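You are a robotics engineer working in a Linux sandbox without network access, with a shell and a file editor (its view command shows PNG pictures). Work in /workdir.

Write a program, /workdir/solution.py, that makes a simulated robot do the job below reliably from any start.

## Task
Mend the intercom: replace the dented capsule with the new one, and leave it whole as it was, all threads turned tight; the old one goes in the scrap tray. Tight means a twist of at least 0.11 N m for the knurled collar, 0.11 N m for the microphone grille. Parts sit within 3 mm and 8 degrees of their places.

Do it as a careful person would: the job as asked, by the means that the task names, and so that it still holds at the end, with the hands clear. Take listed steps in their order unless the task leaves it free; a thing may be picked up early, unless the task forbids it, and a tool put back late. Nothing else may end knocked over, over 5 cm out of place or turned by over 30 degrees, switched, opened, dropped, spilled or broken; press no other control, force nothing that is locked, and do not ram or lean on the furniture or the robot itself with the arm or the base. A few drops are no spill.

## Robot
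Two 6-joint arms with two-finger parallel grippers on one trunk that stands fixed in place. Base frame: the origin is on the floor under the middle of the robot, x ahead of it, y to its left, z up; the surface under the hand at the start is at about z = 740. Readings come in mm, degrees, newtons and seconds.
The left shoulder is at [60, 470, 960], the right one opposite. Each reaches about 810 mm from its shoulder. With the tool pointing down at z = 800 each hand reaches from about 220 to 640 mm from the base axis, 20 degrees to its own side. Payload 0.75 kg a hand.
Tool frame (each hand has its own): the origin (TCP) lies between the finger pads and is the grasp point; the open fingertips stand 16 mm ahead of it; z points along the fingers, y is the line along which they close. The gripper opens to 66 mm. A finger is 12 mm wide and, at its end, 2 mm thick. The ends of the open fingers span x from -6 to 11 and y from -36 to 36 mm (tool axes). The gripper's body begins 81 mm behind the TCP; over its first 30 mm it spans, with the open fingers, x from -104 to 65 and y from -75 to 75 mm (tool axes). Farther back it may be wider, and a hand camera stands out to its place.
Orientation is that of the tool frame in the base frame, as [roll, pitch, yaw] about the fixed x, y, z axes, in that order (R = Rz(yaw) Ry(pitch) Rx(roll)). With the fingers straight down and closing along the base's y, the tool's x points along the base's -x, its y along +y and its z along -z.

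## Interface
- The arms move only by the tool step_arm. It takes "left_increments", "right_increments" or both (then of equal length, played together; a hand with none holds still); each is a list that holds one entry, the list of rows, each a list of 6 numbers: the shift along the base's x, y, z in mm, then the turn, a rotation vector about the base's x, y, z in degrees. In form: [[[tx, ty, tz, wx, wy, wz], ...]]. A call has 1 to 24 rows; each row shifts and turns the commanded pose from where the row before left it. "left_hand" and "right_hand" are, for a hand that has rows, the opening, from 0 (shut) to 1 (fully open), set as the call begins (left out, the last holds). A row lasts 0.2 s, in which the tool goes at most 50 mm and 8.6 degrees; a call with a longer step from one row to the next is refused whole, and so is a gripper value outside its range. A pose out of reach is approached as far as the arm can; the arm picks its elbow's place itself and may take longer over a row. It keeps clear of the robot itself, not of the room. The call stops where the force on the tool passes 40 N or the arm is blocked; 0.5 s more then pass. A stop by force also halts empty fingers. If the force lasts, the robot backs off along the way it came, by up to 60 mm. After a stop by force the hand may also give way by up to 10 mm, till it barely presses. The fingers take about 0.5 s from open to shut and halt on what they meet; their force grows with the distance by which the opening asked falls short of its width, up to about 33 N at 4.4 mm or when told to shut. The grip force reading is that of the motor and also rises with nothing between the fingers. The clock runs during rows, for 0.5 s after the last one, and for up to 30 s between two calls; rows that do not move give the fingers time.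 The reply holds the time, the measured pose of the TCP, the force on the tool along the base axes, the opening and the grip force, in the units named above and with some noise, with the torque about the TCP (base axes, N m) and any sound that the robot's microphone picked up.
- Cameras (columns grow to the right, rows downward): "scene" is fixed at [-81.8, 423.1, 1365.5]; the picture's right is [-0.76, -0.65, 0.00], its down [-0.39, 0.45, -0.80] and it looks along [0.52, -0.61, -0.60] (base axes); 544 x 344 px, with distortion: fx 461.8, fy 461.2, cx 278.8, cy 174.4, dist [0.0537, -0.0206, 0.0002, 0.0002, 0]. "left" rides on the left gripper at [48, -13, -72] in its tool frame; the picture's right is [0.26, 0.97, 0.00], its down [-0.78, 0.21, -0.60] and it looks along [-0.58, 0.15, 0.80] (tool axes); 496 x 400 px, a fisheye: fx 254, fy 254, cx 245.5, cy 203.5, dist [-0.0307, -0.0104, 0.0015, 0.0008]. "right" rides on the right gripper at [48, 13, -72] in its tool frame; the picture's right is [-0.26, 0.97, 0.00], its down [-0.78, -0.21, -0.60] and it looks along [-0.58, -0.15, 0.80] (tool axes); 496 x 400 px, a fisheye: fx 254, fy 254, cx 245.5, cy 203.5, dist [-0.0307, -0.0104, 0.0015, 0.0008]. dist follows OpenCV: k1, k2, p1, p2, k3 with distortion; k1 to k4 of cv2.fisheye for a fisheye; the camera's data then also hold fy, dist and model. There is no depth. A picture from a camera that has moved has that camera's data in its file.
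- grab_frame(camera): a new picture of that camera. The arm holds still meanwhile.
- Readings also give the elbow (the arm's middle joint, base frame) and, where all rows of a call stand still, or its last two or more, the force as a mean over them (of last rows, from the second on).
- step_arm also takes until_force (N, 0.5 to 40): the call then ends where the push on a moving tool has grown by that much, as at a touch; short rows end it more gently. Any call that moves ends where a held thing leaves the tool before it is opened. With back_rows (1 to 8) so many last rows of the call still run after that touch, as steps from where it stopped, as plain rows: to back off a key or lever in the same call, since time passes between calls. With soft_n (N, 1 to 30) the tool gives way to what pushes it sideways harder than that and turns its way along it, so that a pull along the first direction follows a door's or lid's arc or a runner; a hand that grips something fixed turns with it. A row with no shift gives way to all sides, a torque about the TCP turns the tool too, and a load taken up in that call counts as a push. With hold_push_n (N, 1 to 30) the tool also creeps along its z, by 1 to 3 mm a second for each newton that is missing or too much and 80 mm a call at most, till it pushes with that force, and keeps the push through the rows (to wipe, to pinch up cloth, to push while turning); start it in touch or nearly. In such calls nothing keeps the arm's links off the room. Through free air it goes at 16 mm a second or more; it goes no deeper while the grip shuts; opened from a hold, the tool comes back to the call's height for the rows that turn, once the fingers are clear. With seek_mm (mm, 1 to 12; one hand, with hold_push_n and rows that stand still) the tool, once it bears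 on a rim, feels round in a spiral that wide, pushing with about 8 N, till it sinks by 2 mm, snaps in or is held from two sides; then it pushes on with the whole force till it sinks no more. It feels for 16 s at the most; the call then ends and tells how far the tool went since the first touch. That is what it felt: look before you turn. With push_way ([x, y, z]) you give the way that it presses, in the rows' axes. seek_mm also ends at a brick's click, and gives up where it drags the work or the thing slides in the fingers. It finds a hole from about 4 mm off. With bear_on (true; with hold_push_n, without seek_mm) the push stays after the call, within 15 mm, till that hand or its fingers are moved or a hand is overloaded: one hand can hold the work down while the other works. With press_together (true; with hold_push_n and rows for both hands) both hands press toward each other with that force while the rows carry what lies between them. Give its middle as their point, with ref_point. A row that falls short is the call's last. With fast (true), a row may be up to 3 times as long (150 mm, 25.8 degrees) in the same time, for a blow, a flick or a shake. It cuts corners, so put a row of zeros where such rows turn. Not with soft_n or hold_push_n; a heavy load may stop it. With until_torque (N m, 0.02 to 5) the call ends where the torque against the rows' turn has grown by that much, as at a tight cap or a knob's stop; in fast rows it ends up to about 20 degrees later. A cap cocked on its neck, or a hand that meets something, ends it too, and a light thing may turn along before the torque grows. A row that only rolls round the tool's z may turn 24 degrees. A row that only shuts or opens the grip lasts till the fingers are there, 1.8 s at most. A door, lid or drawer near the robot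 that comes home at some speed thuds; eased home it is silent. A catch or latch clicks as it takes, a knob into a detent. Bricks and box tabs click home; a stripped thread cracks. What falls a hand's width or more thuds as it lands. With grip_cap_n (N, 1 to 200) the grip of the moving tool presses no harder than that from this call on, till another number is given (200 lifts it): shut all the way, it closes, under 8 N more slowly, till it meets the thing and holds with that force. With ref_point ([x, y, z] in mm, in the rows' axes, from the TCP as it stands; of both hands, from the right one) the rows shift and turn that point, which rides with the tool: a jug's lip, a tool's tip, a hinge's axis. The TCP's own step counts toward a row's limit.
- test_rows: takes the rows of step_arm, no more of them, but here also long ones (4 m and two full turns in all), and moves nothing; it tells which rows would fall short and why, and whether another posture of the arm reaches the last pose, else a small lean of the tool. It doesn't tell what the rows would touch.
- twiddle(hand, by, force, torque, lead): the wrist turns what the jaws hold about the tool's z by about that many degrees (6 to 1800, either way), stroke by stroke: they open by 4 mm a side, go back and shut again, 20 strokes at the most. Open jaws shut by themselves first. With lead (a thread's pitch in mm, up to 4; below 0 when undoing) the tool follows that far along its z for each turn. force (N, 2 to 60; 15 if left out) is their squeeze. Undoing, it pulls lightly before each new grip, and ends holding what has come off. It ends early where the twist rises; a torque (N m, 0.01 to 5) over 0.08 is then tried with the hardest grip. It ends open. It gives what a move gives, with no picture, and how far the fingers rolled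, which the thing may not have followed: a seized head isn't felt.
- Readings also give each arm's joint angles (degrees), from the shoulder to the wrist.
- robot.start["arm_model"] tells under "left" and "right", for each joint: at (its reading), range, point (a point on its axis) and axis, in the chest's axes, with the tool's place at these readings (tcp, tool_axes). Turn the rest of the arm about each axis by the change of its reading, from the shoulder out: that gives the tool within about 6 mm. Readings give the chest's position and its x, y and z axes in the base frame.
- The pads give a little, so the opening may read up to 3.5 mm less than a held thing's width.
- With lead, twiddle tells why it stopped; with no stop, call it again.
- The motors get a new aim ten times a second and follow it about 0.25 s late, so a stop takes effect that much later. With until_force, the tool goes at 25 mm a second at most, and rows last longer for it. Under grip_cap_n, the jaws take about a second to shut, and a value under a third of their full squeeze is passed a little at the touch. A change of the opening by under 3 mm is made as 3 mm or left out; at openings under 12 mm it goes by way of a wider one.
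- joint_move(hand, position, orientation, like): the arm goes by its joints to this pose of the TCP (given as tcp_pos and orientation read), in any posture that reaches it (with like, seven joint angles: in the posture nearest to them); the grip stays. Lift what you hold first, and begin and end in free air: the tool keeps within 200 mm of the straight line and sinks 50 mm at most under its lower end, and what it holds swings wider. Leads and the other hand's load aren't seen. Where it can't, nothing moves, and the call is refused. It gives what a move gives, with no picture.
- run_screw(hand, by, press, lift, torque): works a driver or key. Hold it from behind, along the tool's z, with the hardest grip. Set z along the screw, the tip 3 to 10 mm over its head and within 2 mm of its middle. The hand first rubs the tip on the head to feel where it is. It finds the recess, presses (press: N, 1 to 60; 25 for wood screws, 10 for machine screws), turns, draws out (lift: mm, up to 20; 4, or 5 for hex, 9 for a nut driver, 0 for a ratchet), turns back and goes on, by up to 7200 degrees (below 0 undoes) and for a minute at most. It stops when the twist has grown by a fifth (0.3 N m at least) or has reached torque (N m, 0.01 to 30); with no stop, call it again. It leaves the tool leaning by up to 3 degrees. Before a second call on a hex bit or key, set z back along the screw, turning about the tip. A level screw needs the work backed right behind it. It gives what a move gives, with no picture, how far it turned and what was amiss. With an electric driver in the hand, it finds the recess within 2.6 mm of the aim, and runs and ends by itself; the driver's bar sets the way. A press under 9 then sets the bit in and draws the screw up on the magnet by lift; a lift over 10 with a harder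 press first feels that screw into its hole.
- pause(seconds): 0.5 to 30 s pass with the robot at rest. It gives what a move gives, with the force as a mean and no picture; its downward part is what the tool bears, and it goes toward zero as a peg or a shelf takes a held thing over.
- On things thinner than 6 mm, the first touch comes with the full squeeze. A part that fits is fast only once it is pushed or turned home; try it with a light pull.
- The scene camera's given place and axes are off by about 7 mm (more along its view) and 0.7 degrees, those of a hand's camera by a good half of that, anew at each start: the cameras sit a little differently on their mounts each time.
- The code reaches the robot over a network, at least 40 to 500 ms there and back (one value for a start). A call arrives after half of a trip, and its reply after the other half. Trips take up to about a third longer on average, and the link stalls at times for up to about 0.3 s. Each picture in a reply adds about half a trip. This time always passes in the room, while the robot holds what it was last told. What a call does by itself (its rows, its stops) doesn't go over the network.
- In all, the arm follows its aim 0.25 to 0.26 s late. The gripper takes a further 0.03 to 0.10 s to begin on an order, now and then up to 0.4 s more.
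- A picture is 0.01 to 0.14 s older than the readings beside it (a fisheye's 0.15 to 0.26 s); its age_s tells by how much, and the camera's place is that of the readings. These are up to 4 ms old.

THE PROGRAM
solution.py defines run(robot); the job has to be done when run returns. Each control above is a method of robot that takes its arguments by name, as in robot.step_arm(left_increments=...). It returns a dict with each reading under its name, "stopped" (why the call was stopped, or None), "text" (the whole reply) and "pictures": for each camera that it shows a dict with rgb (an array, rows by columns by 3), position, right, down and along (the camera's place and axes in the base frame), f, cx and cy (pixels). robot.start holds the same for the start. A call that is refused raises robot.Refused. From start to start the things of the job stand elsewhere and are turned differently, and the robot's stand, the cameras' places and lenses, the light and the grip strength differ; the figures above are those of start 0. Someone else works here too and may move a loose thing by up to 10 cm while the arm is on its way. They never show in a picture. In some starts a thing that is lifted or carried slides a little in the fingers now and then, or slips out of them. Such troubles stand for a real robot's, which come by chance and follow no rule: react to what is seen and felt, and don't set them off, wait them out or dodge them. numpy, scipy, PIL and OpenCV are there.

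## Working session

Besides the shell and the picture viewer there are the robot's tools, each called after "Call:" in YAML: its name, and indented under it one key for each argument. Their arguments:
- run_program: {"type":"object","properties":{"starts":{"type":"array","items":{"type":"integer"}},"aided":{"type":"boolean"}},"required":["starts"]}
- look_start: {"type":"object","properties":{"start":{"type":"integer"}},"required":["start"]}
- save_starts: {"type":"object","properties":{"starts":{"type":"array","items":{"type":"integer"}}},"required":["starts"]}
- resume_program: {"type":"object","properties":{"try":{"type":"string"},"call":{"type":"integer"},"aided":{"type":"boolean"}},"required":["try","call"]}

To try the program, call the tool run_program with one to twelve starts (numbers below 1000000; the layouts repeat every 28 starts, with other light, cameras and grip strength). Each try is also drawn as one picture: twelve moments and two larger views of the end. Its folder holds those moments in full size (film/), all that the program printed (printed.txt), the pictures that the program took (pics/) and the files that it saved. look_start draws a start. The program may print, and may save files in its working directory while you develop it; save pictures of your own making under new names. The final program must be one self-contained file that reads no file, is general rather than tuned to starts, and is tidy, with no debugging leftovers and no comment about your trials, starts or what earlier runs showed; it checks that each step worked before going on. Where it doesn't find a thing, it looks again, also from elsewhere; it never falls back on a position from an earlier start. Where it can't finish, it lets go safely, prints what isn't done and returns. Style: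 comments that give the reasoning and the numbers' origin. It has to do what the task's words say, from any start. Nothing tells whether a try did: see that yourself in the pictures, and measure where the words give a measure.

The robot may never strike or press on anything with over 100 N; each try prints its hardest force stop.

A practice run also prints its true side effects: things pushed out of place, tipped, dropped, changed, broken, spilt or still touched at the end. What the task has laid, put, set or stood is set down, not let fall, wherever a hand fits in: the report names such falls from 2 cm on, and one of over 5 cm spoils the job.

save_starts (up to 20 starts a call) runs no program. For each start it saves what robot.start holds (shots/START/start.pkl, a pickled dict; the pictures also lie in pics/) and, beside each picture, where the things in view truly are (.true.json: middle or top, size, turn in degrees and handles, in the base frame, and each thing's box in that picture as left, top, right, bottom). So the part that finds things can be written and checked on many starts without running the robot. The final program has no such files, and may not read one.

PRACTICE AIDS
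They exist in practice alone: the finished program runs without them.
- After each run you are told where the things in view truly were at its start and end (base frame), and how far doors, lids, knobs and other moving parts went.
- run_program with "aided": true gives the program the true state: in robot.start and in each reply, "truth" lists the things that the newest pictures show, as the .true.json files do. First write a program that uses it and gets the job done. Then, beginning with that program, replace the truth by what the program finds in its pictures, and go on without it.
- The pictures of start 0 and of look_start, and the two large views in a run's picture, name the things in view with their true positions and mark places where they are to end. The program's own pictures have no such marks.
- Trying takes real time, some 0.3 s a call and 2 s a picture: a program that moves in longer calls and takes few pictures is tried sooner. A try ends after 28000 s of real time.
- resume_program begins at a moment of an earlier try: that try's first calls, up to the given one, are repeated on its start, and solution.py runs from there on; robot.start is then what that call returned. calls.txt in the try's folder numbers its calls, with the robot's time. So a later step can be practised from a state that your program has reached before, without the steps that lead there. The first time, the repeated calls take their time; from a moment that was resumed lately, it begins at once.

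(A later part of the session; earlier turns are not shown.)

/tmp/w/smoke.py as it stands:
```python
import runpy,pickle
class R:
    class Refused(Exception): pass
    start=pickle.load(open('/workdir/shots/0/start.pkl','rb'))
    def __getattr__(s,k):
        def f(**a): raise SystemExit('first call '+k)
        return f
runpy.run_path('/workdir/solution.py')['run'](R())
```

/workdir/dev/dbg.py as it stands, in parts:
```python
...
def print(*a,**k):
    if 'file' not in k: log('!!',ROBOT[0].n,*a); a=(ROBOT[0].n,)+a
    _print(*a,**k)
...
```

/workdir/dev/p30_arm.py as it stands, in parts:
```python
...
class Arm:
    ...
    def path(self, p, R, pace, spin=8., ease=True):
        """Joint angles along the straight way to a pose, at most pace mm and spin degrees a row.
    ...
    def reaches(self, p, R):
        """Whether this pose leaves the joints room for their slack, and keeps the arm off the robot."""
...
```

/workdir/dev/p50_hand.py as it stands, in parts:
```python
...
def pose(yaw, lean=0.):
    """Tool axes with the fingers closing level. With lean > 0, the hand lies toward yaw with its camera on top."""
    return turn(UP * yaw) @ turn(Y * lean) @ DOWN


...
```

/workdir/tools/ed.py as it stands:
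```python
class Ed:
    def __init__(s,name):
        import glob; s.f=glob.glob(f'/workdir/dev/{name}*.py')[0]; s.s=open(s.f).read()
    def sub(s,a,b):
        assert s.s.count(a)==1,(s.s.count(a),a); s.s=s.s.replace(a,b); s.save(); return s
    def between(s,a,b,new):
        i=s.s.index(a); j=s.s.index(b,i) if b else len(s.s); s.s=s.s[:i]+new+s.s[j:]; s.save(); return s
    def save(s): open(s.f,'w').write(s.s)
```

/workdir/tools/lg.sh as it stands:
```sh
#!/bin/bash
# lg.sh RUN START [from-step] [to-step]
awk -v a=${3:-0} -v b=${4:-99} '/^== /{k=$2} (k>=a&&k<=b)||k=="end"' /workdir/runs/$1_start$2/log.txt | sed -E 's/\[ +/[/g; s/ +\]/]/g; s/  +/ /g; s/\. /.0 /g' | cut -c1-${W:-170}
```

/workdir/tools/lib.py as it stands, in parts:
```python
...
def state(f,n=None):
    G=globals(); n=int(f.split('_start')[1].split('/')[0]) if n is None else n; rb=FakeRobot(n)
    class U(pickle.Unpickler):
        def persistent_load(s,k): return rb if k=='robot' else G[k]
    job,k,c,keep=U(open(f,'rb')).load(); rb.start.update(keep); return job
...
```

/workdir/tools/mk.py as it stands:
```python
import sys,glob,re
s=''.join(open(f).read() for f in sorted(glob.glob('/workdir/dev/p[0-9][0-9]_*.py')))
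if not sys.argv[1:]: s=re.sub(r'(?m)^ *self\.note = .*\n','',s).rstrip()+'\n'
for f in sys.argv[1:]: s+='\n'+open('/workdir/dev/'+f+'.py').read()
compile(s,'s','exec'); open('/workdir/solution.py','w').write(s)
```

Call:
run_program:
  starts: [212,213,214,215,216,217,218,219,220,221,222,223]
  aided: true

```text
start 212: the program ran to its end; ended at 1227 s after 807 calls; force stops 0; side effects: none; picture: runs/077_start212/film.png
truly, at the start (base frame, mm): intercom microphone middle [319.0, -102.0, 778.0], turned -77.0 degrees; new capsule middle [492.0, -324.0, 763.0], turned 73.0 degrees; microphone grille middle [319.0, -102.0, 831.0], turned -77.0 degrees; scrap tray top [459.0, 61.0, 744.0], turned -94.0 degrees; scrap tray middle [459.0, 61.0, 751.0], turned -94.0 degrees; capsule board middle [455.0, -299.0, 748.0], turned -77.0 degrees; intercom leaflet middle [677.0, -128.0, 873.0], turned -100.0 degrees
truly, at the end (base frame, mm): intercom microphone middle [320.0, -103.0, 778.0], turned -77.0 degrees; new capsule middle [320.0, -103.0, 825.0], turned 68.0 degrees; microphone grille middle [320.0, -103.0, 831.0], turned -20.0 degrees; dented capsule middle [453.0, 50.0, 756.0], turned -20.0 degrees; scrap tray top [460.0, 62.0, 744.0], turned -94.0 degrees; scrap tray middle [460.0, 62.0, 751.0], turned -94.0 degrees; intercom leaflet middle [677.0, -128.0, 873.0], turned -100.0 degrees; capsule board middle [455.0, -299.0, 748.0], turned -77.0 degrees; t-shirt middle [598.0, 355.0, 751.0], its own corners (two of the hem, then the upper outer ends) [[755.0, 400.0, 749.0], [755.0, 308.0, 750.0], [653.0, 255.0, 750.0], [653.0, 456.0, 750.0]], the middle of its top edge [781.0, 355.0, 742.0], 29% lying open
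807 done 807 1225

start 213: the program ran to its end; ended at 1389 s after 836 calls; force stops 0; side effects: none; picture: runs/077_start213/film.png
truly, at the start (base frame, mm): intercom microphone middle [433.0, -110.0, 778.0], turned -147.0 degrees; new capsule middle [504.0, -258.0, 755.0], turned -46.0 degrees; microphone grille middle [433.0, -110.0, 831.0], turned -147.0 degrees; scrap tray top [437.0, 67.0, 744.0], turned -99.0 degrees; scrap tray middle [437.0, 67.0, 751.0], turned -99.0 degrees; capsule board middle [464.0, -304.0, 748.0], turned -104.0 degrees; intercom leaflet middle [672.0, -69.0, 873.0], turned -100.0 degrees
truly, at the end (base frame, mm): intercom microphone middle [430.0, -109.0, 778.0], turned -149.0 degrees; new capsule middle [430.0, -109.0, 825.0], turned -179.0 degrees; microphone grille middle [430.0, -109.0, 831.0], turned -89.0 degrees; dented capsule middle [418.0, 50.0, 756.0], turned 111.0 degrees; scrap tray top [438.0, 68.0, 744.0], turned -99.0 degrees; scrap tray middle [438.0, 68.0, 751.0], turned -99.0 degrees; intercom leaflet middle [672.0, -69.0, 873.0], turned -100.0 degrees; capsule board middle [464.0, -304.0, 748.0], turned -104.0 degrees; t-shirt middle [598.0, 355.0, 751.0], its own corners (two of the hem, then the upper outer ends) [[755.0, 400.0, 749.0], [755.0, 308.0, 750.0], [653.0, 255.0, 750.0], [653.0, 456.0, 750.0]], the middle of its top edge [781.0, 355.0, 742.0], 29% lying open
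836 done 836 1386

start 214: the program ran to its end; ended at 1370 s after 879 calls; force stops 0; side effects: none; picture: runs/077_start214/film.png
truly, at the start (base frame, mm): intercom microphone middle [352.0, -200.0, 778.0], turned -55.0 degrees; new capsule middle [415.0, -330.0, 763.0], turned -69.0 degrees; microphone grille middle [352.0, -200.0, 831.0], turned -55.0 degrees; scrap tray top [434.0, 82.0, 744.0], turned -94.0 degrees; scrap tray middle [434.0, 82.0, 751.0], turned -94.0 degrees; capsule board middle [447.0, -351.0, 748.0], turned -89.0 degrees; intercom leaflet middle [667.0, -185.0, 873.0], turned -89.0 degrees
truly, at the end (base frame, mm): intercom microphone middle [352.0, -201.0, 778.0], turned -56.0 degrees; new capsule middle [352.0, -201.0, 825.0], turned -47.0 degrees; microphone grille middle [352.0, -201.0, 831.0], turned 36.0 degrees; dented capsule middle [424.0, 61.0, 756.0], turned -22.0 degrees; scrap tray top [434.0, 82.0, 744.0], turned -94.0 degrees; scrap tray middle [434.0, 82.0, 751.0], turned -94.0 degrees; t-shirt middle [598.0, 305.0, 751.0], its own corners (two of the hem, then the upper outer ends) [[755.0, 351.0, 749.0], [755.0, 259.0, 750.0], [653.0, 205.0, 750.0], [653.0, 406.0, 750.0]], the middle of its top edge [781.0, 305.0, 742.0], 29% lying open; intercom leaflet middle [667.0, -185.0, 873.0], turned -89.0 degrees; capsule board middle [448.0, -351.0, 748.0], turned -89.0 degrees
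879 done 879 1368

start 215: the program ran to its end; ended at 1399 s after 976 calls; force stops 0; side effects: none; picture: runs/077_start215/film.png
truly, at the start (base frame, mm): intercom microphone middle [325.0, -155.0, 778.0], turned -40.0 degrees; new capsule middle [483.0, -286.0, 752.0], turned 176.0 degrees; microphone grille middle [325.0, -155.0, 831.0], turned -40.0 degrees; scrap tray top [443.0, 75.0, 744.0], turned -72.0 degrees; scrap tray middle [443.0, 75.0, 751.0], turned -72.0 degrees; capsule board middle [435.0, -344.0, 748.0], turned -123.0 degrees; intercom leaflet middle [661.0, -201.0, 873.0], turned -99.0 degrees; t-shirt middle [598.0, 305.0, 751.0], its own corners (two of the hem, then the upper outer ends) [[755.0, 351.0, 749.0], [755.0, 259.0, 750.0], [653.0, 205.0, 750.0], [653.0, 406.0, 750.0]], the middle of its top edge [781.0, 305.0, 742.0], 29% lying open
truly, at the end (base frame, mm): intercom microphone middle [322.0, -157.0, 778.0], turned -34.0 degrees; new capsule middle [322.0, -157.0, 825.0], turned 10.0 degrees; microphone grille middle [322.0, -157.0, 831.0], turned 22.0 degrees; dented capsule middle [436.0, 55.0, 756.0], turned -30.0 degrees; scrap tray top [443.0, 76.0, 744.0], turned -72.0 degrees; scrap tray middle [443.0, 76.0, 751.0], turned -72.0 degrees; t-shirt middle [598.0, 305.0, 751.0], its own corners (two of the hem, then the upper outer ends) [[755.0, 351.0, 749.0], [755.0, 259.0, 750.0], [653.0, 205.0, 750.0], [653.0, 406.0, 750.0]], the middle of its top edge [781.0, 305.0, 742.0], 29% lying open; intercom leaflet middle [661.0, -201.0, 873.0], turned -99.0 degrees; capsule board middle [435.0, -344.0, 748.0], turned -123.0 degrees
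976 done 976 1397

start 216: the program ran to its end; ended at 1601 s after 931 calls; force stops 0; side effects: none; picture: runs/077_start216/film.png
truly, at the start (base frame, mm): intercom microphone middle [347.0, -183.0, 778.0], turned -85.0 degrees; new capsule middle [351.0, -396.0, 752.0], turned 94.0 degrees; microphone grille middle [347.0, -183.0, 831.0], turned -85.0 degrees; scrap tray top [415.0, 55.0, 744.0], turned -76.0 degrees; capsule board middle [425.0, -363.0, 748.0], turned -86.0 degrees; scrap tray middle [415.0, 55.0, 751.0], turned -76.0 degrees; intercom leaflet middle [608.0, -214.0, 873.0], turned -91.0 degrees
truly, at the end (base frame, mm): intercom microphone middle [345.0, -184.0, 778.0], turned -85.0 degrees; new capsule middle [345.0, -184.0, 825.0], turned -58.0 degrees; microphone grille middle [345.0, -184.0, 831.0], turned -3.0 degrees; dented capsule middle [423.0, 62.0, 759.0], turned -73.0 degrees; scrap tray top [415.0, 55.0, 744.0], turned -76.0 degrees; scrap tray middle [415.0, 55.0, 751.0], turned -76.0 degrees; t-shirt middle [548.0, 305.0, 751.0], its own corners (two of the hem, then the upper outer ends) [[705.0, 350.0, 749.0], [705.0, 258.0, 750.0], [603.0, 205.0, 750.0], [603.0, 406.0, 750.0]], the middle of its top edge [731.0, 305.0, 742.0], 29% lying open; intercom leaflet middle [608.0, -214.0, 873.0], turned -91.0 degrees; capsule board middle [425.0, -363.0, 748.0], turned -86.0 degrees
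931 done 931 1599

start 217: the program ran to its end; ended at 1475 s after 1032 calls; force stops 0; side effects: none; picture: runs/077_start217/film.png
truly, at the start (base frame, mm): intercom microphone middle [389.0, -153.0, 778.0], turned -117.0 degrees; new capsule middle [440.0, -327.0, 763.0], turned 83.0 degrees; microphone grille middle [389.0, -153.0, 831.0], turned -117.0 degrees; scrap tray top [373.0, 129.0, 744.0], turned -92.0 degrees; scrap tray middle [373.0, 129.0, 751.0], turned -92.0 degrees; capsule board middle [416.0, -302.0, 748.0], turned -96.0 degrees; intercom leaflet middle [628.0, -75.0, 873.0], turned -87.0 degrees; t-shirt middle [548.0, 355.0, 751.0], its own corners (two of the hem, then the upper outer ends) [[705.0, 400.0, 749.0], [705.0, 308.0, 750.0], [603.0, 255.0, 750.0], [603.0, 456.0, 750.0]], the middle of its top edge [731.0, 355.0, 742.0], 29% lying open
truly, at the end (base frame, mm): intercom microphone middle [387.0, -154.0, 778.0], turned -116.0 degrees; new capsule middle [387.0, -154.0, 825.0], turned 109.0 degrees; microphone grille middle [387.0, -154.0, 831.0], turned -40.0 degrees; dented capsule middle [364.0, 113.0, 756.0], turned -25.0 degrees; scrap tray top [374.0, 131.0, 744.0], turned -92.0 degrees; scrap tray middle [374.0, 131.0, 751.0], turned -92.0 degrees; intercom leaflet middle [628.0, -75.0, 873.0], turned -87.0 degrees; t-shirt middle [548.0, 355.0, 751.0], its own corners (two of the hem, then the upper outer ends) [[705.0, 400.0, 749.0], [705.0, 308.0, 750.0], [603.0, 255.0, 750.0], [603.0, 456.0, 750.0]], the middle of its top edge [731.0, 355.0, 742.0], 29% lying open; capsule board middle [416.0, -302.0, 748.0], turned -96.0 degrees
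127 Trying again, since the arm was stopped on its way.
543 Trying again, since the pop filter is not where it was.
1032 done 1032 1474

start 218: the program ran to its end; ended at 1447 s after 921 calls; force stops 0; side effects: none; picture: runs/077_start218/film.png
truly, at the start (base frame, mm): intercom microphone middle [282.0, -38.0, 778.0], turned -122.0 degrees; new capsule middle [357.0, -207.0, 755.0], turned 177.0 degrees; microphone grille middle [282.0, -38.0, 831.0], turned -122.0 degrees; scrap tray top [401.0, 181.0, 744.0], turned -111.0 degrees; scrap tray middle [401.0, 181.0, 751.0], turned -111.0 degrees; capsule board middle [430.0, -262.0, 748.0], turned -90.0 degrees; intercom leaflet middle [622.0, -18.0, 873.0], turned -84.0 degrees
truly, at the end (base frame, mm): intercom microphone middle [269.0, -42.0, 778.0], turned -111.0 degrees; microphone grille middle [269.0, -42.0, 831.0], turned -48.0 degrees; dented capsule middle [400.0, 182.0, 759.0], turned -54.0 degrees; scrap tray top [401.0, 181.0, 744.0], turned -111.0 degrees; scrap tray middle [401.0, 181.0, 751.0], turned -111.0 degrees; t-shirt middle [548.0, 405.0, 751.0], its own corners (two of the hem, then the upper outer ends) [[705.0, 450.0, 749.0], [705.0, 358.0, 750.0], [603.0, 305.0, 750.0], [603.0, 506.0, 750.0]], the middle of its top edge [731.0, 405.0, 742.0], 29% lying open; intercom leaflet middle [622.0, -18.0, 873.0], turned -84.0 degrees; capsule board middle [430.0, -262.0, 748.0], turned -90.0 degrees
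921 done 921 1445

start 219: the program ran to its end; ended at 1394 s after 972 calls; force stops 0; side effects: none; picture: runs/077_start219/film.png
truly, at the start (base frame, mm): intercom microphone middle [460.0, -42.0, 778.0], turned -112.0 degrees; new capsule middle [435.0, -236.0, 763.0], turned -37.0 degrees; microphone grille middle [460.0, -42.0, 831.0], turned -112.0 degrees; scrap tray top [472.0, 158.0, 744.0], turned -107.0 degrees; capsule board middle [419.0, -265.0, 748.0], turned -78.0 degrees; scrap tray middle [472.0, 158.0, 751.0], turned -107.0 degrees; intercom leaflet middle [663.0, -25.0, 873.0], turned -92.0 degrees
truly, at the end (base frame, mm): intercom microphone middle [455.0, -48.0, 778.0], turned -112.0 degrees; microphone grille middle [455.0, -48.0, 831.0], turned -49.0 degrees; dented capsule middle [469.0, 160.0, 759.0], turned -136.0 degrees; scrap tray top [472.0, 158.0, 744.0], turned -107.0 degrees; scrap tray middle [472.0, 158.0, 751.0], turned -107.0 degrees; intercom leaflet middle [663.0, -25.0, 873.0], turned -92.0 degrees; t-shirt middle [598.0, 405.0, 751.0], its own corners (two of the hem, then the upper outer ends) [[755.0, 450.0, 749.0], [755.0, 358.0, 750.0], [653.0, 305.0, 750.0], [653.0, 506.0, 750.0]], the middle of its top edge [781.0, 405.0, 742.0], 29% lying open; capsule board middle [419.0, -265.0, 748.0], turned -79.0 degrees
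972 done 972 1392

start 220: the program ran to its end; ended at 1619 s after 1189 calls; force stops 0; side effects: none; picture: runs/077_start220/film.png
truly, at the start (base frame, mm): intercom microphone middle [325.0, -116.0, 778.0], turned -129.0 degrees; new capsule middle [397.0, -287.0, 752.0], turned -148.0 degrees; microphone grille middle [325.0, -116.0, 831.0], turned -129.0 degrees; scrap tray top [389.0, 59.0, 744.0], turned -108.0 degrees; scrap tray middle [389.0, 59.0, 751.0], turned -108.0 degrees; capsule board middle [394.0, -363.0, 748.0], turned -85.0 degrees; intercom leaflet middle [601.0, -175.0, 873.0], turned -87.0 degrees; t-shirt middle [548.0, 305.0, 751.0], its own corners (two of the hem, then the upper outer ends) [[705.0, 351.0, 749.0], [705.0, 259.0, 750.0], [603.0, 205.0, 750.0], [603.0, 406.0, 750.0]], the middle of its top edge [731.0, 305.0, 742.0], 29% lying open
truly, at the end (base frame, mm): intercom microphone middle [326.0, -122.0, 778.0], turned -123.0 degrees; new capsule middle [326.0, -122.0, 825.0], turned 119.0 degrees; microphone grille middle [326.0, -122.0, 831.0], turned 5.0 degrees; dented capsule middle [395.0, 69.0, 759.0], turned -130.0 degrees; scrap tray top [389.0, 59.0, 744.0], turned -108.0 degrees; scrap tray middle [389.0, 59.0, 751.0], turned -108.0 degrees; intercom leaflet middle [601.0, -175.0, 873.0], turned -87.0 degrees; t-shirt middle [548.0, 305.0, 751.0], its own corners (two of the hem, then the upper outer ends) [[705.0, 351.0, 749.0], [705.0, 259.0, 750.0], [603.0, 205.0, 750.0], [603.0, 406.0, 750.0]], the middle of its top edge [731.0, 305.0, 742.0], 29% lying open; capsule board middle [394.0, -363.0, 748.0], turned -85.0 degrees
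421 Trying again, since the new capsule is not where it was.
1189 done 1189 1618

start 221: the program ran to its end; ended at 1771 s after 1007 calls; force stops 0; side effects: none; picture: runs/077_start221/film.png
truly, at the start (base frame, mm): intercom microphone middle [382.0, -225.0, 778.0], turned -54.0 degrees; new capsule middle [363.0, -384.0, 752.0], turned -97.0 degrees; microphone grille middle [382.0, -225.0, 831.0], turned -54.0 degrees; scrap tray top [365.0, -41.0, 744.0], turned -86.0 degrees; scrap tray middle [365.0, -41.0, 751.0], turned -86.0 degrees; capsule board middle [431.0, -406.0, 748.0], turned -99.0 degrees; intercom leaflet middle [619.0, -180.0, 873.0], turned -84.0 degrees; t-shirt middle [548.0, 255.0, 751.0], its own corners (two of the hem, then the upper outer ends) [[705.0, 301.0, 749.0], [705.0, 209.0, 750.0], [603.0, 155.0, 750.0], [603.0, 356.0, 750.0]], the middle of its top edge [731.0, 255.0, 742.0], 29% lying open
truly, at the end (base frame, mm): intercom microphone middle [381.0, -226.0, 778.0], turned -53.0 degrees; new capsule middle [381.0, -226.0, 825.0], turned -129.0 degrees; microphone grille middle [381.0, -226.0, 831.0], turned 24.0 degrees; dented capsule middle [363.0, -41.0, 759.0], turned -24.0 degrees; scrap tray top [365.0, -41.0, 744.0], turned -86.0 degrees; scrap tray middle [365.0, -41.0, 751.0], turned -86.0 degrees; intercom leaflet middle [619.0, -180.0, 873.0], turned -84.0 degrees; t-shirt middle [548.0, 255.0, 751.0], its own corners (two of the hem, then the upper outer ends) [[705.0, 301.0, 749.0], [705.0, 209.0, 750.0], [603.0, 155.0, 750.0], [603.0, 356.0, 750.0]], the middle of its top edge [731.0, 255.0, 742.0], 29% lying open; capsule board middle [431.0, -406.0, 748.0], turned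 -99.0 degrees
45 Trying again, since the arm was stopped on its way.
69 Trying again, since the arm was stopped on its way.
94 Trying again, since the arm was stopped on its way.
1007 done 1007 1769

start 222: the program ran to its end; ended at 1548 s after 966 calls; force stops 0; side effects: none; picture: runs/077_start222/film.png
truly, at the start (base frame, mm): intercom microphone middle [347.0, 4.0, 778.0], turned -168.0 degrees; new capsule middle [392.0, -170.0, 763.0], turned 8.0 degrees; microphone grille middle [347.0, 4.0, 831.0], turned -168.0 degrees; scrap tray top [375.0, 229.0, 744.0], turned -105.0 degrees; capsule board middle [425.0, -202.0, 748.0], turned -88.0 degrees; intercom leaflet middle [611.0, -88.0, 873.0], turned -96.0 degrees; scrap tray middle [375.0, 229.0, 751.0], turned -105.0 degrees; t-shirt middle [548.0, 455.0, 751.0], its own corners (two of the hem, then the upper outer ends) [[705.0, 501.0, 749.0], [705.0, 409.0, 750.0], [603.0, 355.0, 750.0], [603.0, 556.0, 750.0]], the middle of its top edge [731.0, 455.0, 742.0], 29% lying open
truly, at the end (base frame, mm): intercom microphone middle [346.0, 1.0, 778.0], turned -168.0 degrees; microphone grille middle [346.0, 1.0, 831.0], turned -104.0 degrees; dented capsule middle [394.0, 214.0, 756.0], turned -151.0 degrees; scrap tray top [375.0, 229.0, 744.0], turned -105.0 degrees; scrap tray middle [375.0, 229.0, 751.0], turned -105.0 degrees; t-shirt middle [548.0, 455.0, 751.0], its own corners (two of the hem, then the upper outer ends) [[705.0, 501.0, 749.0], [705.0, 409.0, 750.0], [603.0, 355.0, 750.0], [603.0, 556.0, 750.0]], the middle of its top edge [731.0, 455.0, 742.0], 29% lying open; intercom leaflet middle [611.0, -88.0, 873.0], turned -96.0 degrees; capsule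 board middle [425.0, -202.0, 748.0], turned -88.0 degrees
966 done 966 1546

start 223: the program ran to its end; ended at 1051 s after 801 calls; force stops 0; side effects: none; picture: runs/077_start223/film.png
truly, at the start (base frame, mm): intercom microphone middle [360.0, -211.0, 778.0], turned -12.0 degrees; new capsule middle [395.0, -360.0, 763.0], turned 140.0 degrees; microphone grille middle [360.0, -211.0, 831.0], turned -12.0 degrees; scrap tray top [380.0, 17.0, 744.0], turned -103.0 degrees; scrap tray middle [380.0, 17.0, 751.0], turned -103.0 degrees; capsule board middle [424.0, -362.0, 748.0], turned -111.0 degrees; intercom leaflet middle [629.0, -87.0, 873.0], turned -84.0 degrees
truly, at the end (base frame, mm): intercom microphone middle [361.0, -214.0, 778.0], turned -12.0 degrees; new capsule middle [361.0, -214.0, 825.0], turned 163.0 degrees; microphone grille middle [361.0, -214.0, 831.0], turned 50.0 degrees; dented capsule middle [382.0, 18.0, 759.0], turned -80.0 degrees; scrap tray top [380.0, 18.0, 744.0], turned -103.0 degrees; scrap tray middle [380.0, 18.0, 751.0], turned -103.0 degrees; intercom leaflet middle [629.0, -87.0, 873.0], turned -84.0 degrees; t-shirt middle [548.0, 305.0, 751.0], its own corners (two of the hem, then the upper outer ends) [[705.0, 350.0, 749.0], [705.0, 258.0, 750.0], [603.0, 205.0, 750.0], [603.0, 406.0, 750.0]], the middle of its top edge [731.0, 305.0, 742.0], 29% lying open; capsule board middle [424.0, -362.0, 748.0], turned -111.0 degrees
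801 done 801 1050
```

```bash
cd /workdir; python3 tools/sm.py 077 | grep -v "held thing left" | cut -c1-200; echo; W=200 tools/lg.sh 077 221 1 1 | grep -v " held " | head -60; W=200 tools/lg.sh 077 217 | grep -B8 "^!! 127"
```

```text
212 tray 12,-6 z756; lift 10 9 12 11; short 3 ~-1|-0|2 13 ~8 -0|-1|1 -1; sit n0/.75 s2/.72 k3/.88 k1/.86 p0/.86 g0/.85 g0/.85; tw 56:24* 56:48*; snap 26
213 tray 21,-17 z756; lift 12 9 13 10; short -1|-0|2 -0|0|0 -1; sit n1/.83 s2/.81 k3/.87 k2/.82 p-0/.9 g0/.89 g0/.89; tw 56:51* 56:73*; snap 22
214 tray 22,-9 z756; lift 14 12 13 12; short -1|22 ~17 14 ~8 0|1 -0|-1|1 -1; sit n0/.77 s2/.75 k1/.87 k-1/.82 p-0/.88 g0/.87 g0/.88; tw 61:34* 54:37*; snap 14
215 tray 18,-13 z756; lift 10 9 11 10; short -1|21 ~16 1|3 4 ~-0|-2|2 -0; sit n0/.8 s2/.75 k3/.88 k-2/.82 p-0/.9 g0/.88 g0/.88; tw 57:35* 53:29*; snap 14
216 tray -5,9 z759; lift 14 12 14 11; short -0|2 ~-0|2 0|-1|2 -1; sit n-0/.84 s4/.77 k3/.89 k1/.85 p0/.94 g0/.89 g-0/.9; tw 52:47* 51:22*; snap 14
217 tray 18,-9 z756; lift 14 6 13 11; short -0|0|3 -0|-0|0 -0; sit n0/.85 s-0/.73 k1/.85 k2/.8 p4/.32 p-0/.92 g0/.88 g0/.89; tw 52:36* 53:50*; snap 22
      !! 127 Trying again, since the arm was stopped on its way.
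      !! 543 Trying again, since the pop filter is not where it was.
218 tray -1,-1 z759; lift 11 5 9 7; short 6 ~4 -0|22 ~16 1|2 13 ~7 0|-2|2 1; sit n0/.77 s1/.72 k-0/.79 k3/.74 p0/.89 g0/.88 g0/.87; tw 51:29* 54:30*; snap 14
219 tray -1,-3 z759; lift 11 6 10 8; short -1|0|1 0|-1|2 -1; sit n-0/.79 s-2/.84 k2/.78 k0/.8 p0/.95 g0/.88 g0/.88; tw 55:46* 56:53*; snap 22
220 tray -11,3 z759; lift 14 11 10 12; short 1|0|2 12 ~6 -0|-0|3 2 ~-1; sit d-2/.22 n1/.44 n0/.76 s3/.77 k1/.83 k-0/.8 p0/.86 g0/.86 g-0/.83; tw 52:24* 58:43*; snap 30
      !! 421 Trying again, since the new capsule is not where it was.
221 tray -0,-2 z759; lift 11 10 11 11; short -0|22 ~18 0|2 -0|-1|2 -0; sit n-0/.83 s1/.75 k4/.85 k-2/.87 p-0/.92 g0/.89 g0/.89; tw 58:48* 53:23*; snap 18
      >> 44 step_arm right hand out of reach, approached as far as the arm can: row 7 (row 7: the arm would meet the robot's body; short
      !! 45 Trying again, since the arm was stopped on its way.
      >> 68 step_arm right hand out of reach, approached as far as the arm can: row 7 (row 7: the arm would meet the robot's body; short
      !! 69 Trying again, since the arm was stopped on its way.
      >> 93 step_arm right hand out of reach, approached as far as the arm can: row 7 (row 7: the arm would meet the robot's body; short
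      !! 94 Trying again, since the arm was stopped on its way.
222 tray 10,22 z756; lift 12 12 10 15; short 0|21 ~10 4 ~-4|2 12 ~2 -0|6 ~-2|2 -0; sit n-0/.68 s5/.72 k1/.68 k-0/.72 p-0/.94 g0/.85 g0/.85; tw 54:25* 54:55*; snap 14
223 tray -0,2 z759; lift 14 13 9 10; short -0|21 ~16 1|2 -0|-0|2 -0; sit n0/.79 s2/.77 k1/.89 k1/.81 p0/.89 g0/.88 g0/.88; tw 53:22* 54:22*; snap 26

== 1 find the new capsule call 28 t 56 [interco 382 -225 778 y-54 t0]
 39 inspect new ca [361.8 -386.0 747.] -> [361.4 -384.2 751.2] tilt 99 gap -1 0.83 [new cap 363 -384 752 y-97 t98]
 39 located new capsule [361.4 -384.2 751.2] [-16.6 -97.6] 0.83 [new cap 363 -384 752 y-97 t98]
 choose of 54 cost 48+19 [351.4 -381.2 758.] yaw -190 lean 35 side 10
 >> 44 step_arm right hand out of reach, approached as far as the arm can: row 7 (row 7: the arm would meet the robot's body; short by 8.0 mm and 0.0 degrees)
!! 45 Trying again, since the arm was stopped on its way.
 54 see mic [383.7 -225.9 740.2] d [-0.2 0.8 0.] tilt [0.0 -0.] 0.94 0.88
 63 inspect new ca [361.4 -384.2 751.2] -> [361.2 -384.9 753.2] tilt 99 gap 1 0.85 [new cap 363 -384 752 y-97 t98]
 choose of 54 cost 48+6 [351.2 -382.0 760.] yaw -190 lean 35 side 10
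 >> 68 step_arm right hand out of reach, approached as far as the arm can: row 7 (row 7: the arm would meet the robot's body; short by 6.0 mm and 0.0 degrees)
!! 69 Trying again, since the arm was stopped on its way.
 79 see mic [383.2 -225.5 740.3] d [-0.6 1.0 0.1] tilt [0.1 0.1] 0.85 0.81
 88 inspect new ca [361.2 -384.9 753.2] -> [361.2 -385.1 752.8] tilt 99 gap 0 0.85 [new cap 363 -384 752 y-97 t98]
 choose of 54 cost 48+8 [351.1 -382.3 759.6] yaw -189 lean 35 side 10
 >> 93 step_arm right hand out of reach, approached as far as the arm can: row 7 (row 7: the arm would meet the robot's body; short by 6.0 mm and 0.0 degrees)
!! 94 Trying again, since the arm was stopped on its way.
 104 see mic [383.1 -226.4 740.4] d [-1.3 0.4 0.3] tilt [-0.0 -0.1] 0.89 0.86
 113 inspect new ca [361.2 -385.1 752.8] -> [361.6 -384.3 751.1] tilt 100 gap -1 0.87 [new cap 363 -384 752 y-97 t98]
 choose of 54 cost 100+0 [363.1 -384.6 761.9] yaw -10 lean 0 side 0
 119 see new ca [378.0 -386.4 751.8] d [1.1 -0.4 -1.3] tilt [-12.4 -97.2] 0.67 0.73
 123 see new ca [378.1 -386.1 753.] d [0.1 0.5 1.] tilt [-13.5 -97.7] 0.56 0.72
 126 see new ca [378.0 -386.4 752.5] d [-0.1 -0.4 -0.5] tilt [-12.6 -97.6] 0.59 0.74
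 134 feel False 772.5->760.3 of 761.0 -0.8/3 -1.3/3 -0.7/3 -0.8/1 -0.6/3 -1.0/3 -1.2/2 -0.7/3 lat [1.8 2.]
 136 shut new ca [-14.4 -0.0 7.9] w 23.4 p [365.3 -382.6 760.] q [-3.2 30.7 26.8]
 choose of 209 cost 4+0 [367.2 -679.0 761.5] yaw 25 lean 0 side 0
 159 feel True 776.6->760.6 of 745.2 -0.5/2 -0.4/2 -0.3/2 -0.6/2 0.2/2 -0.0/3 0.1/2 0.5/4 1.9/10 lat [0.3 -1.1]
 162 let go new ca [379.0 -675.2 753.7] [41.6 -88.8]
 171 inspect new ca [365.1 -681.7 752.2] -> [368.3 -685.3 743.8] tilt 97 gap -8 0.70 [new cap 365 -684 752 y-63 t98]
 choose of 54 cost 9+0 [360.0 -689.1 752.1] yaw -156 lean 27 side 0
 178 see new ca [376.7 -671.7 755.4] d [-5.2 6.4 9.7] tilt [44.1 -86.6] 0.60 0.69
 181 see new ca [377.0 -671.4 755.7] d [0.2 0.4 0.4] tilt [43.6 -86.6] 0.56 0.70
 187 see new ca [377.4 -671.6 754.4] d [0.4 0.1 -1.9] tilt [42.9 -88.5] 0.56 0.73
 196 feel False 772.2->761.7 of 761.3 0.8/3 0.4/2 0.6/3 1.0/3 0.5/3 0.6/3 -0.8/4 0.2/4 0.4/3 lat [-0.2 -2.2]
 198 shut new ca [17.9 -0.0 17.3] w 18.4 p [358.3 -684.0 761.] q [50.3 31.9 60.6]
 choose of 209 cost 78+26 [350.0 -642.7 766.5] yaw -270 lean -59 side 0
 222 feel True 783.2->766.6 of 750.3 -0.0/2 0.3/2 0.3/3 0.2/3 -0.1/4 0.9/2 1.0/2 1.4/5 2.8/8 lat [0.6 -0.7]
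 225 let go new ca [350.5 -639.7 742.2] [-12.4 -0.4]
 231 inspect new ca [350.4 -636.4 757.] -> [354.9 -641.7 752.8] tilt 1 gap -3 0.75 [new cap 353 -642 755 y162 t0]
== end 1007 1768.8 [interco 381 -226 778 y-53 t0] [new cap 381 -226 825 y-129 t0] [microph 381 -226 831 y24 t0] [dented 363 -41 759 y-24 t0] [scrap t 365 -41 751 y-86 t0] [interco 619 -180 873 y-84 t0
!! 1007 done 1007 1769
 111 see mic [390.4 -154.5 739.] d [-0.3 -0.1 0.2] tilt [0.1 0.1] 0.92 0.85
 114 see mic [390.4 -154.2 739.] d [-0.0 0.2 0.] tilt [0.1 0.1] 0.93 0.87
 117 shut pop fi [2.6 -0.0 21.1] w 33.4 p [391.7 -153.6 846.8] q [-2.4 61.3 2.5]
 121 lift [6.6 0.3] 0.94
 123 held pop fi [0.2 -0.0 20.9] 0.1 w 33.4 <[-2.5 -0.2 -0.2] 0 0.97 0.98> <[-2.7 -0.1 -1.1] -6 0.99 0.99> [pop fil 388 -154 860 y-117 t2]
 123 see mic [390.3 -154.4 739.3] d [-0.1 -0.3 0.3] tilt [0.2 0.1] 0.93 0.73
 choose of 330 cost 4+0 [335.0 -49.9 759.8] yaw -243 lean -0 side 0
 >> 126 step_arm heard: thud | stopped in row 13 (right hand): the held thing left the tool; the commanded pose is now the measured one
!! 127 Trying again, since the arm was stopped on its way.
```

```bash
cd /workdir; python3 - <<'E'
import sys; sys.path.insert(0,'tools')
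from ed import Ed
e=Ed('p30')
e.sub("""        # The answer lists the rows that would fall short, then gives the reason in brackets.
        return f' {len(rows)} (' not in self.robot.test_rows(**{self.hand + '_increments': [rows]})['text']
""","""        back = [*(-50 * R[:, 2]).tolist(), 0, 0, 0]     # from there the hand comes, which may be nearer to the trunk
        # The answer lists the rows that would fall short, then gives the reason in brackets.
        return all(f' {len(some)} (' not in self.robot.test_rows(**{self.hand + '_increments': [some]})['text']
                   for some in (rows, rows + [back]))
""")
E
python3 tools/mk.py; python3 tools/tidy.py; python3 tools/mk.py dbg go; cd /tmp/w; python3 smoke.py; cd /workdir; python3 - <<'E'
import sys; sys.path.insert(0,'/workdir/tools')
from lib import *
job=state(glob.glob('/workdir/runs/077_start221/step2_*.pkl')[0],25)
def tr(**k): print(k); return {'text':''}
job.arm.robot.test_rows=tr
print(job.arm.reaches(np.array([400.,-300,800]),pose(0,-20)))
E
find runs/075* -name 'step*.pkl' ! -name 'step1_*' -delete
```

```text
1988 lines; over 120: 0 over 125: []
Falsefirst call joint_move
```

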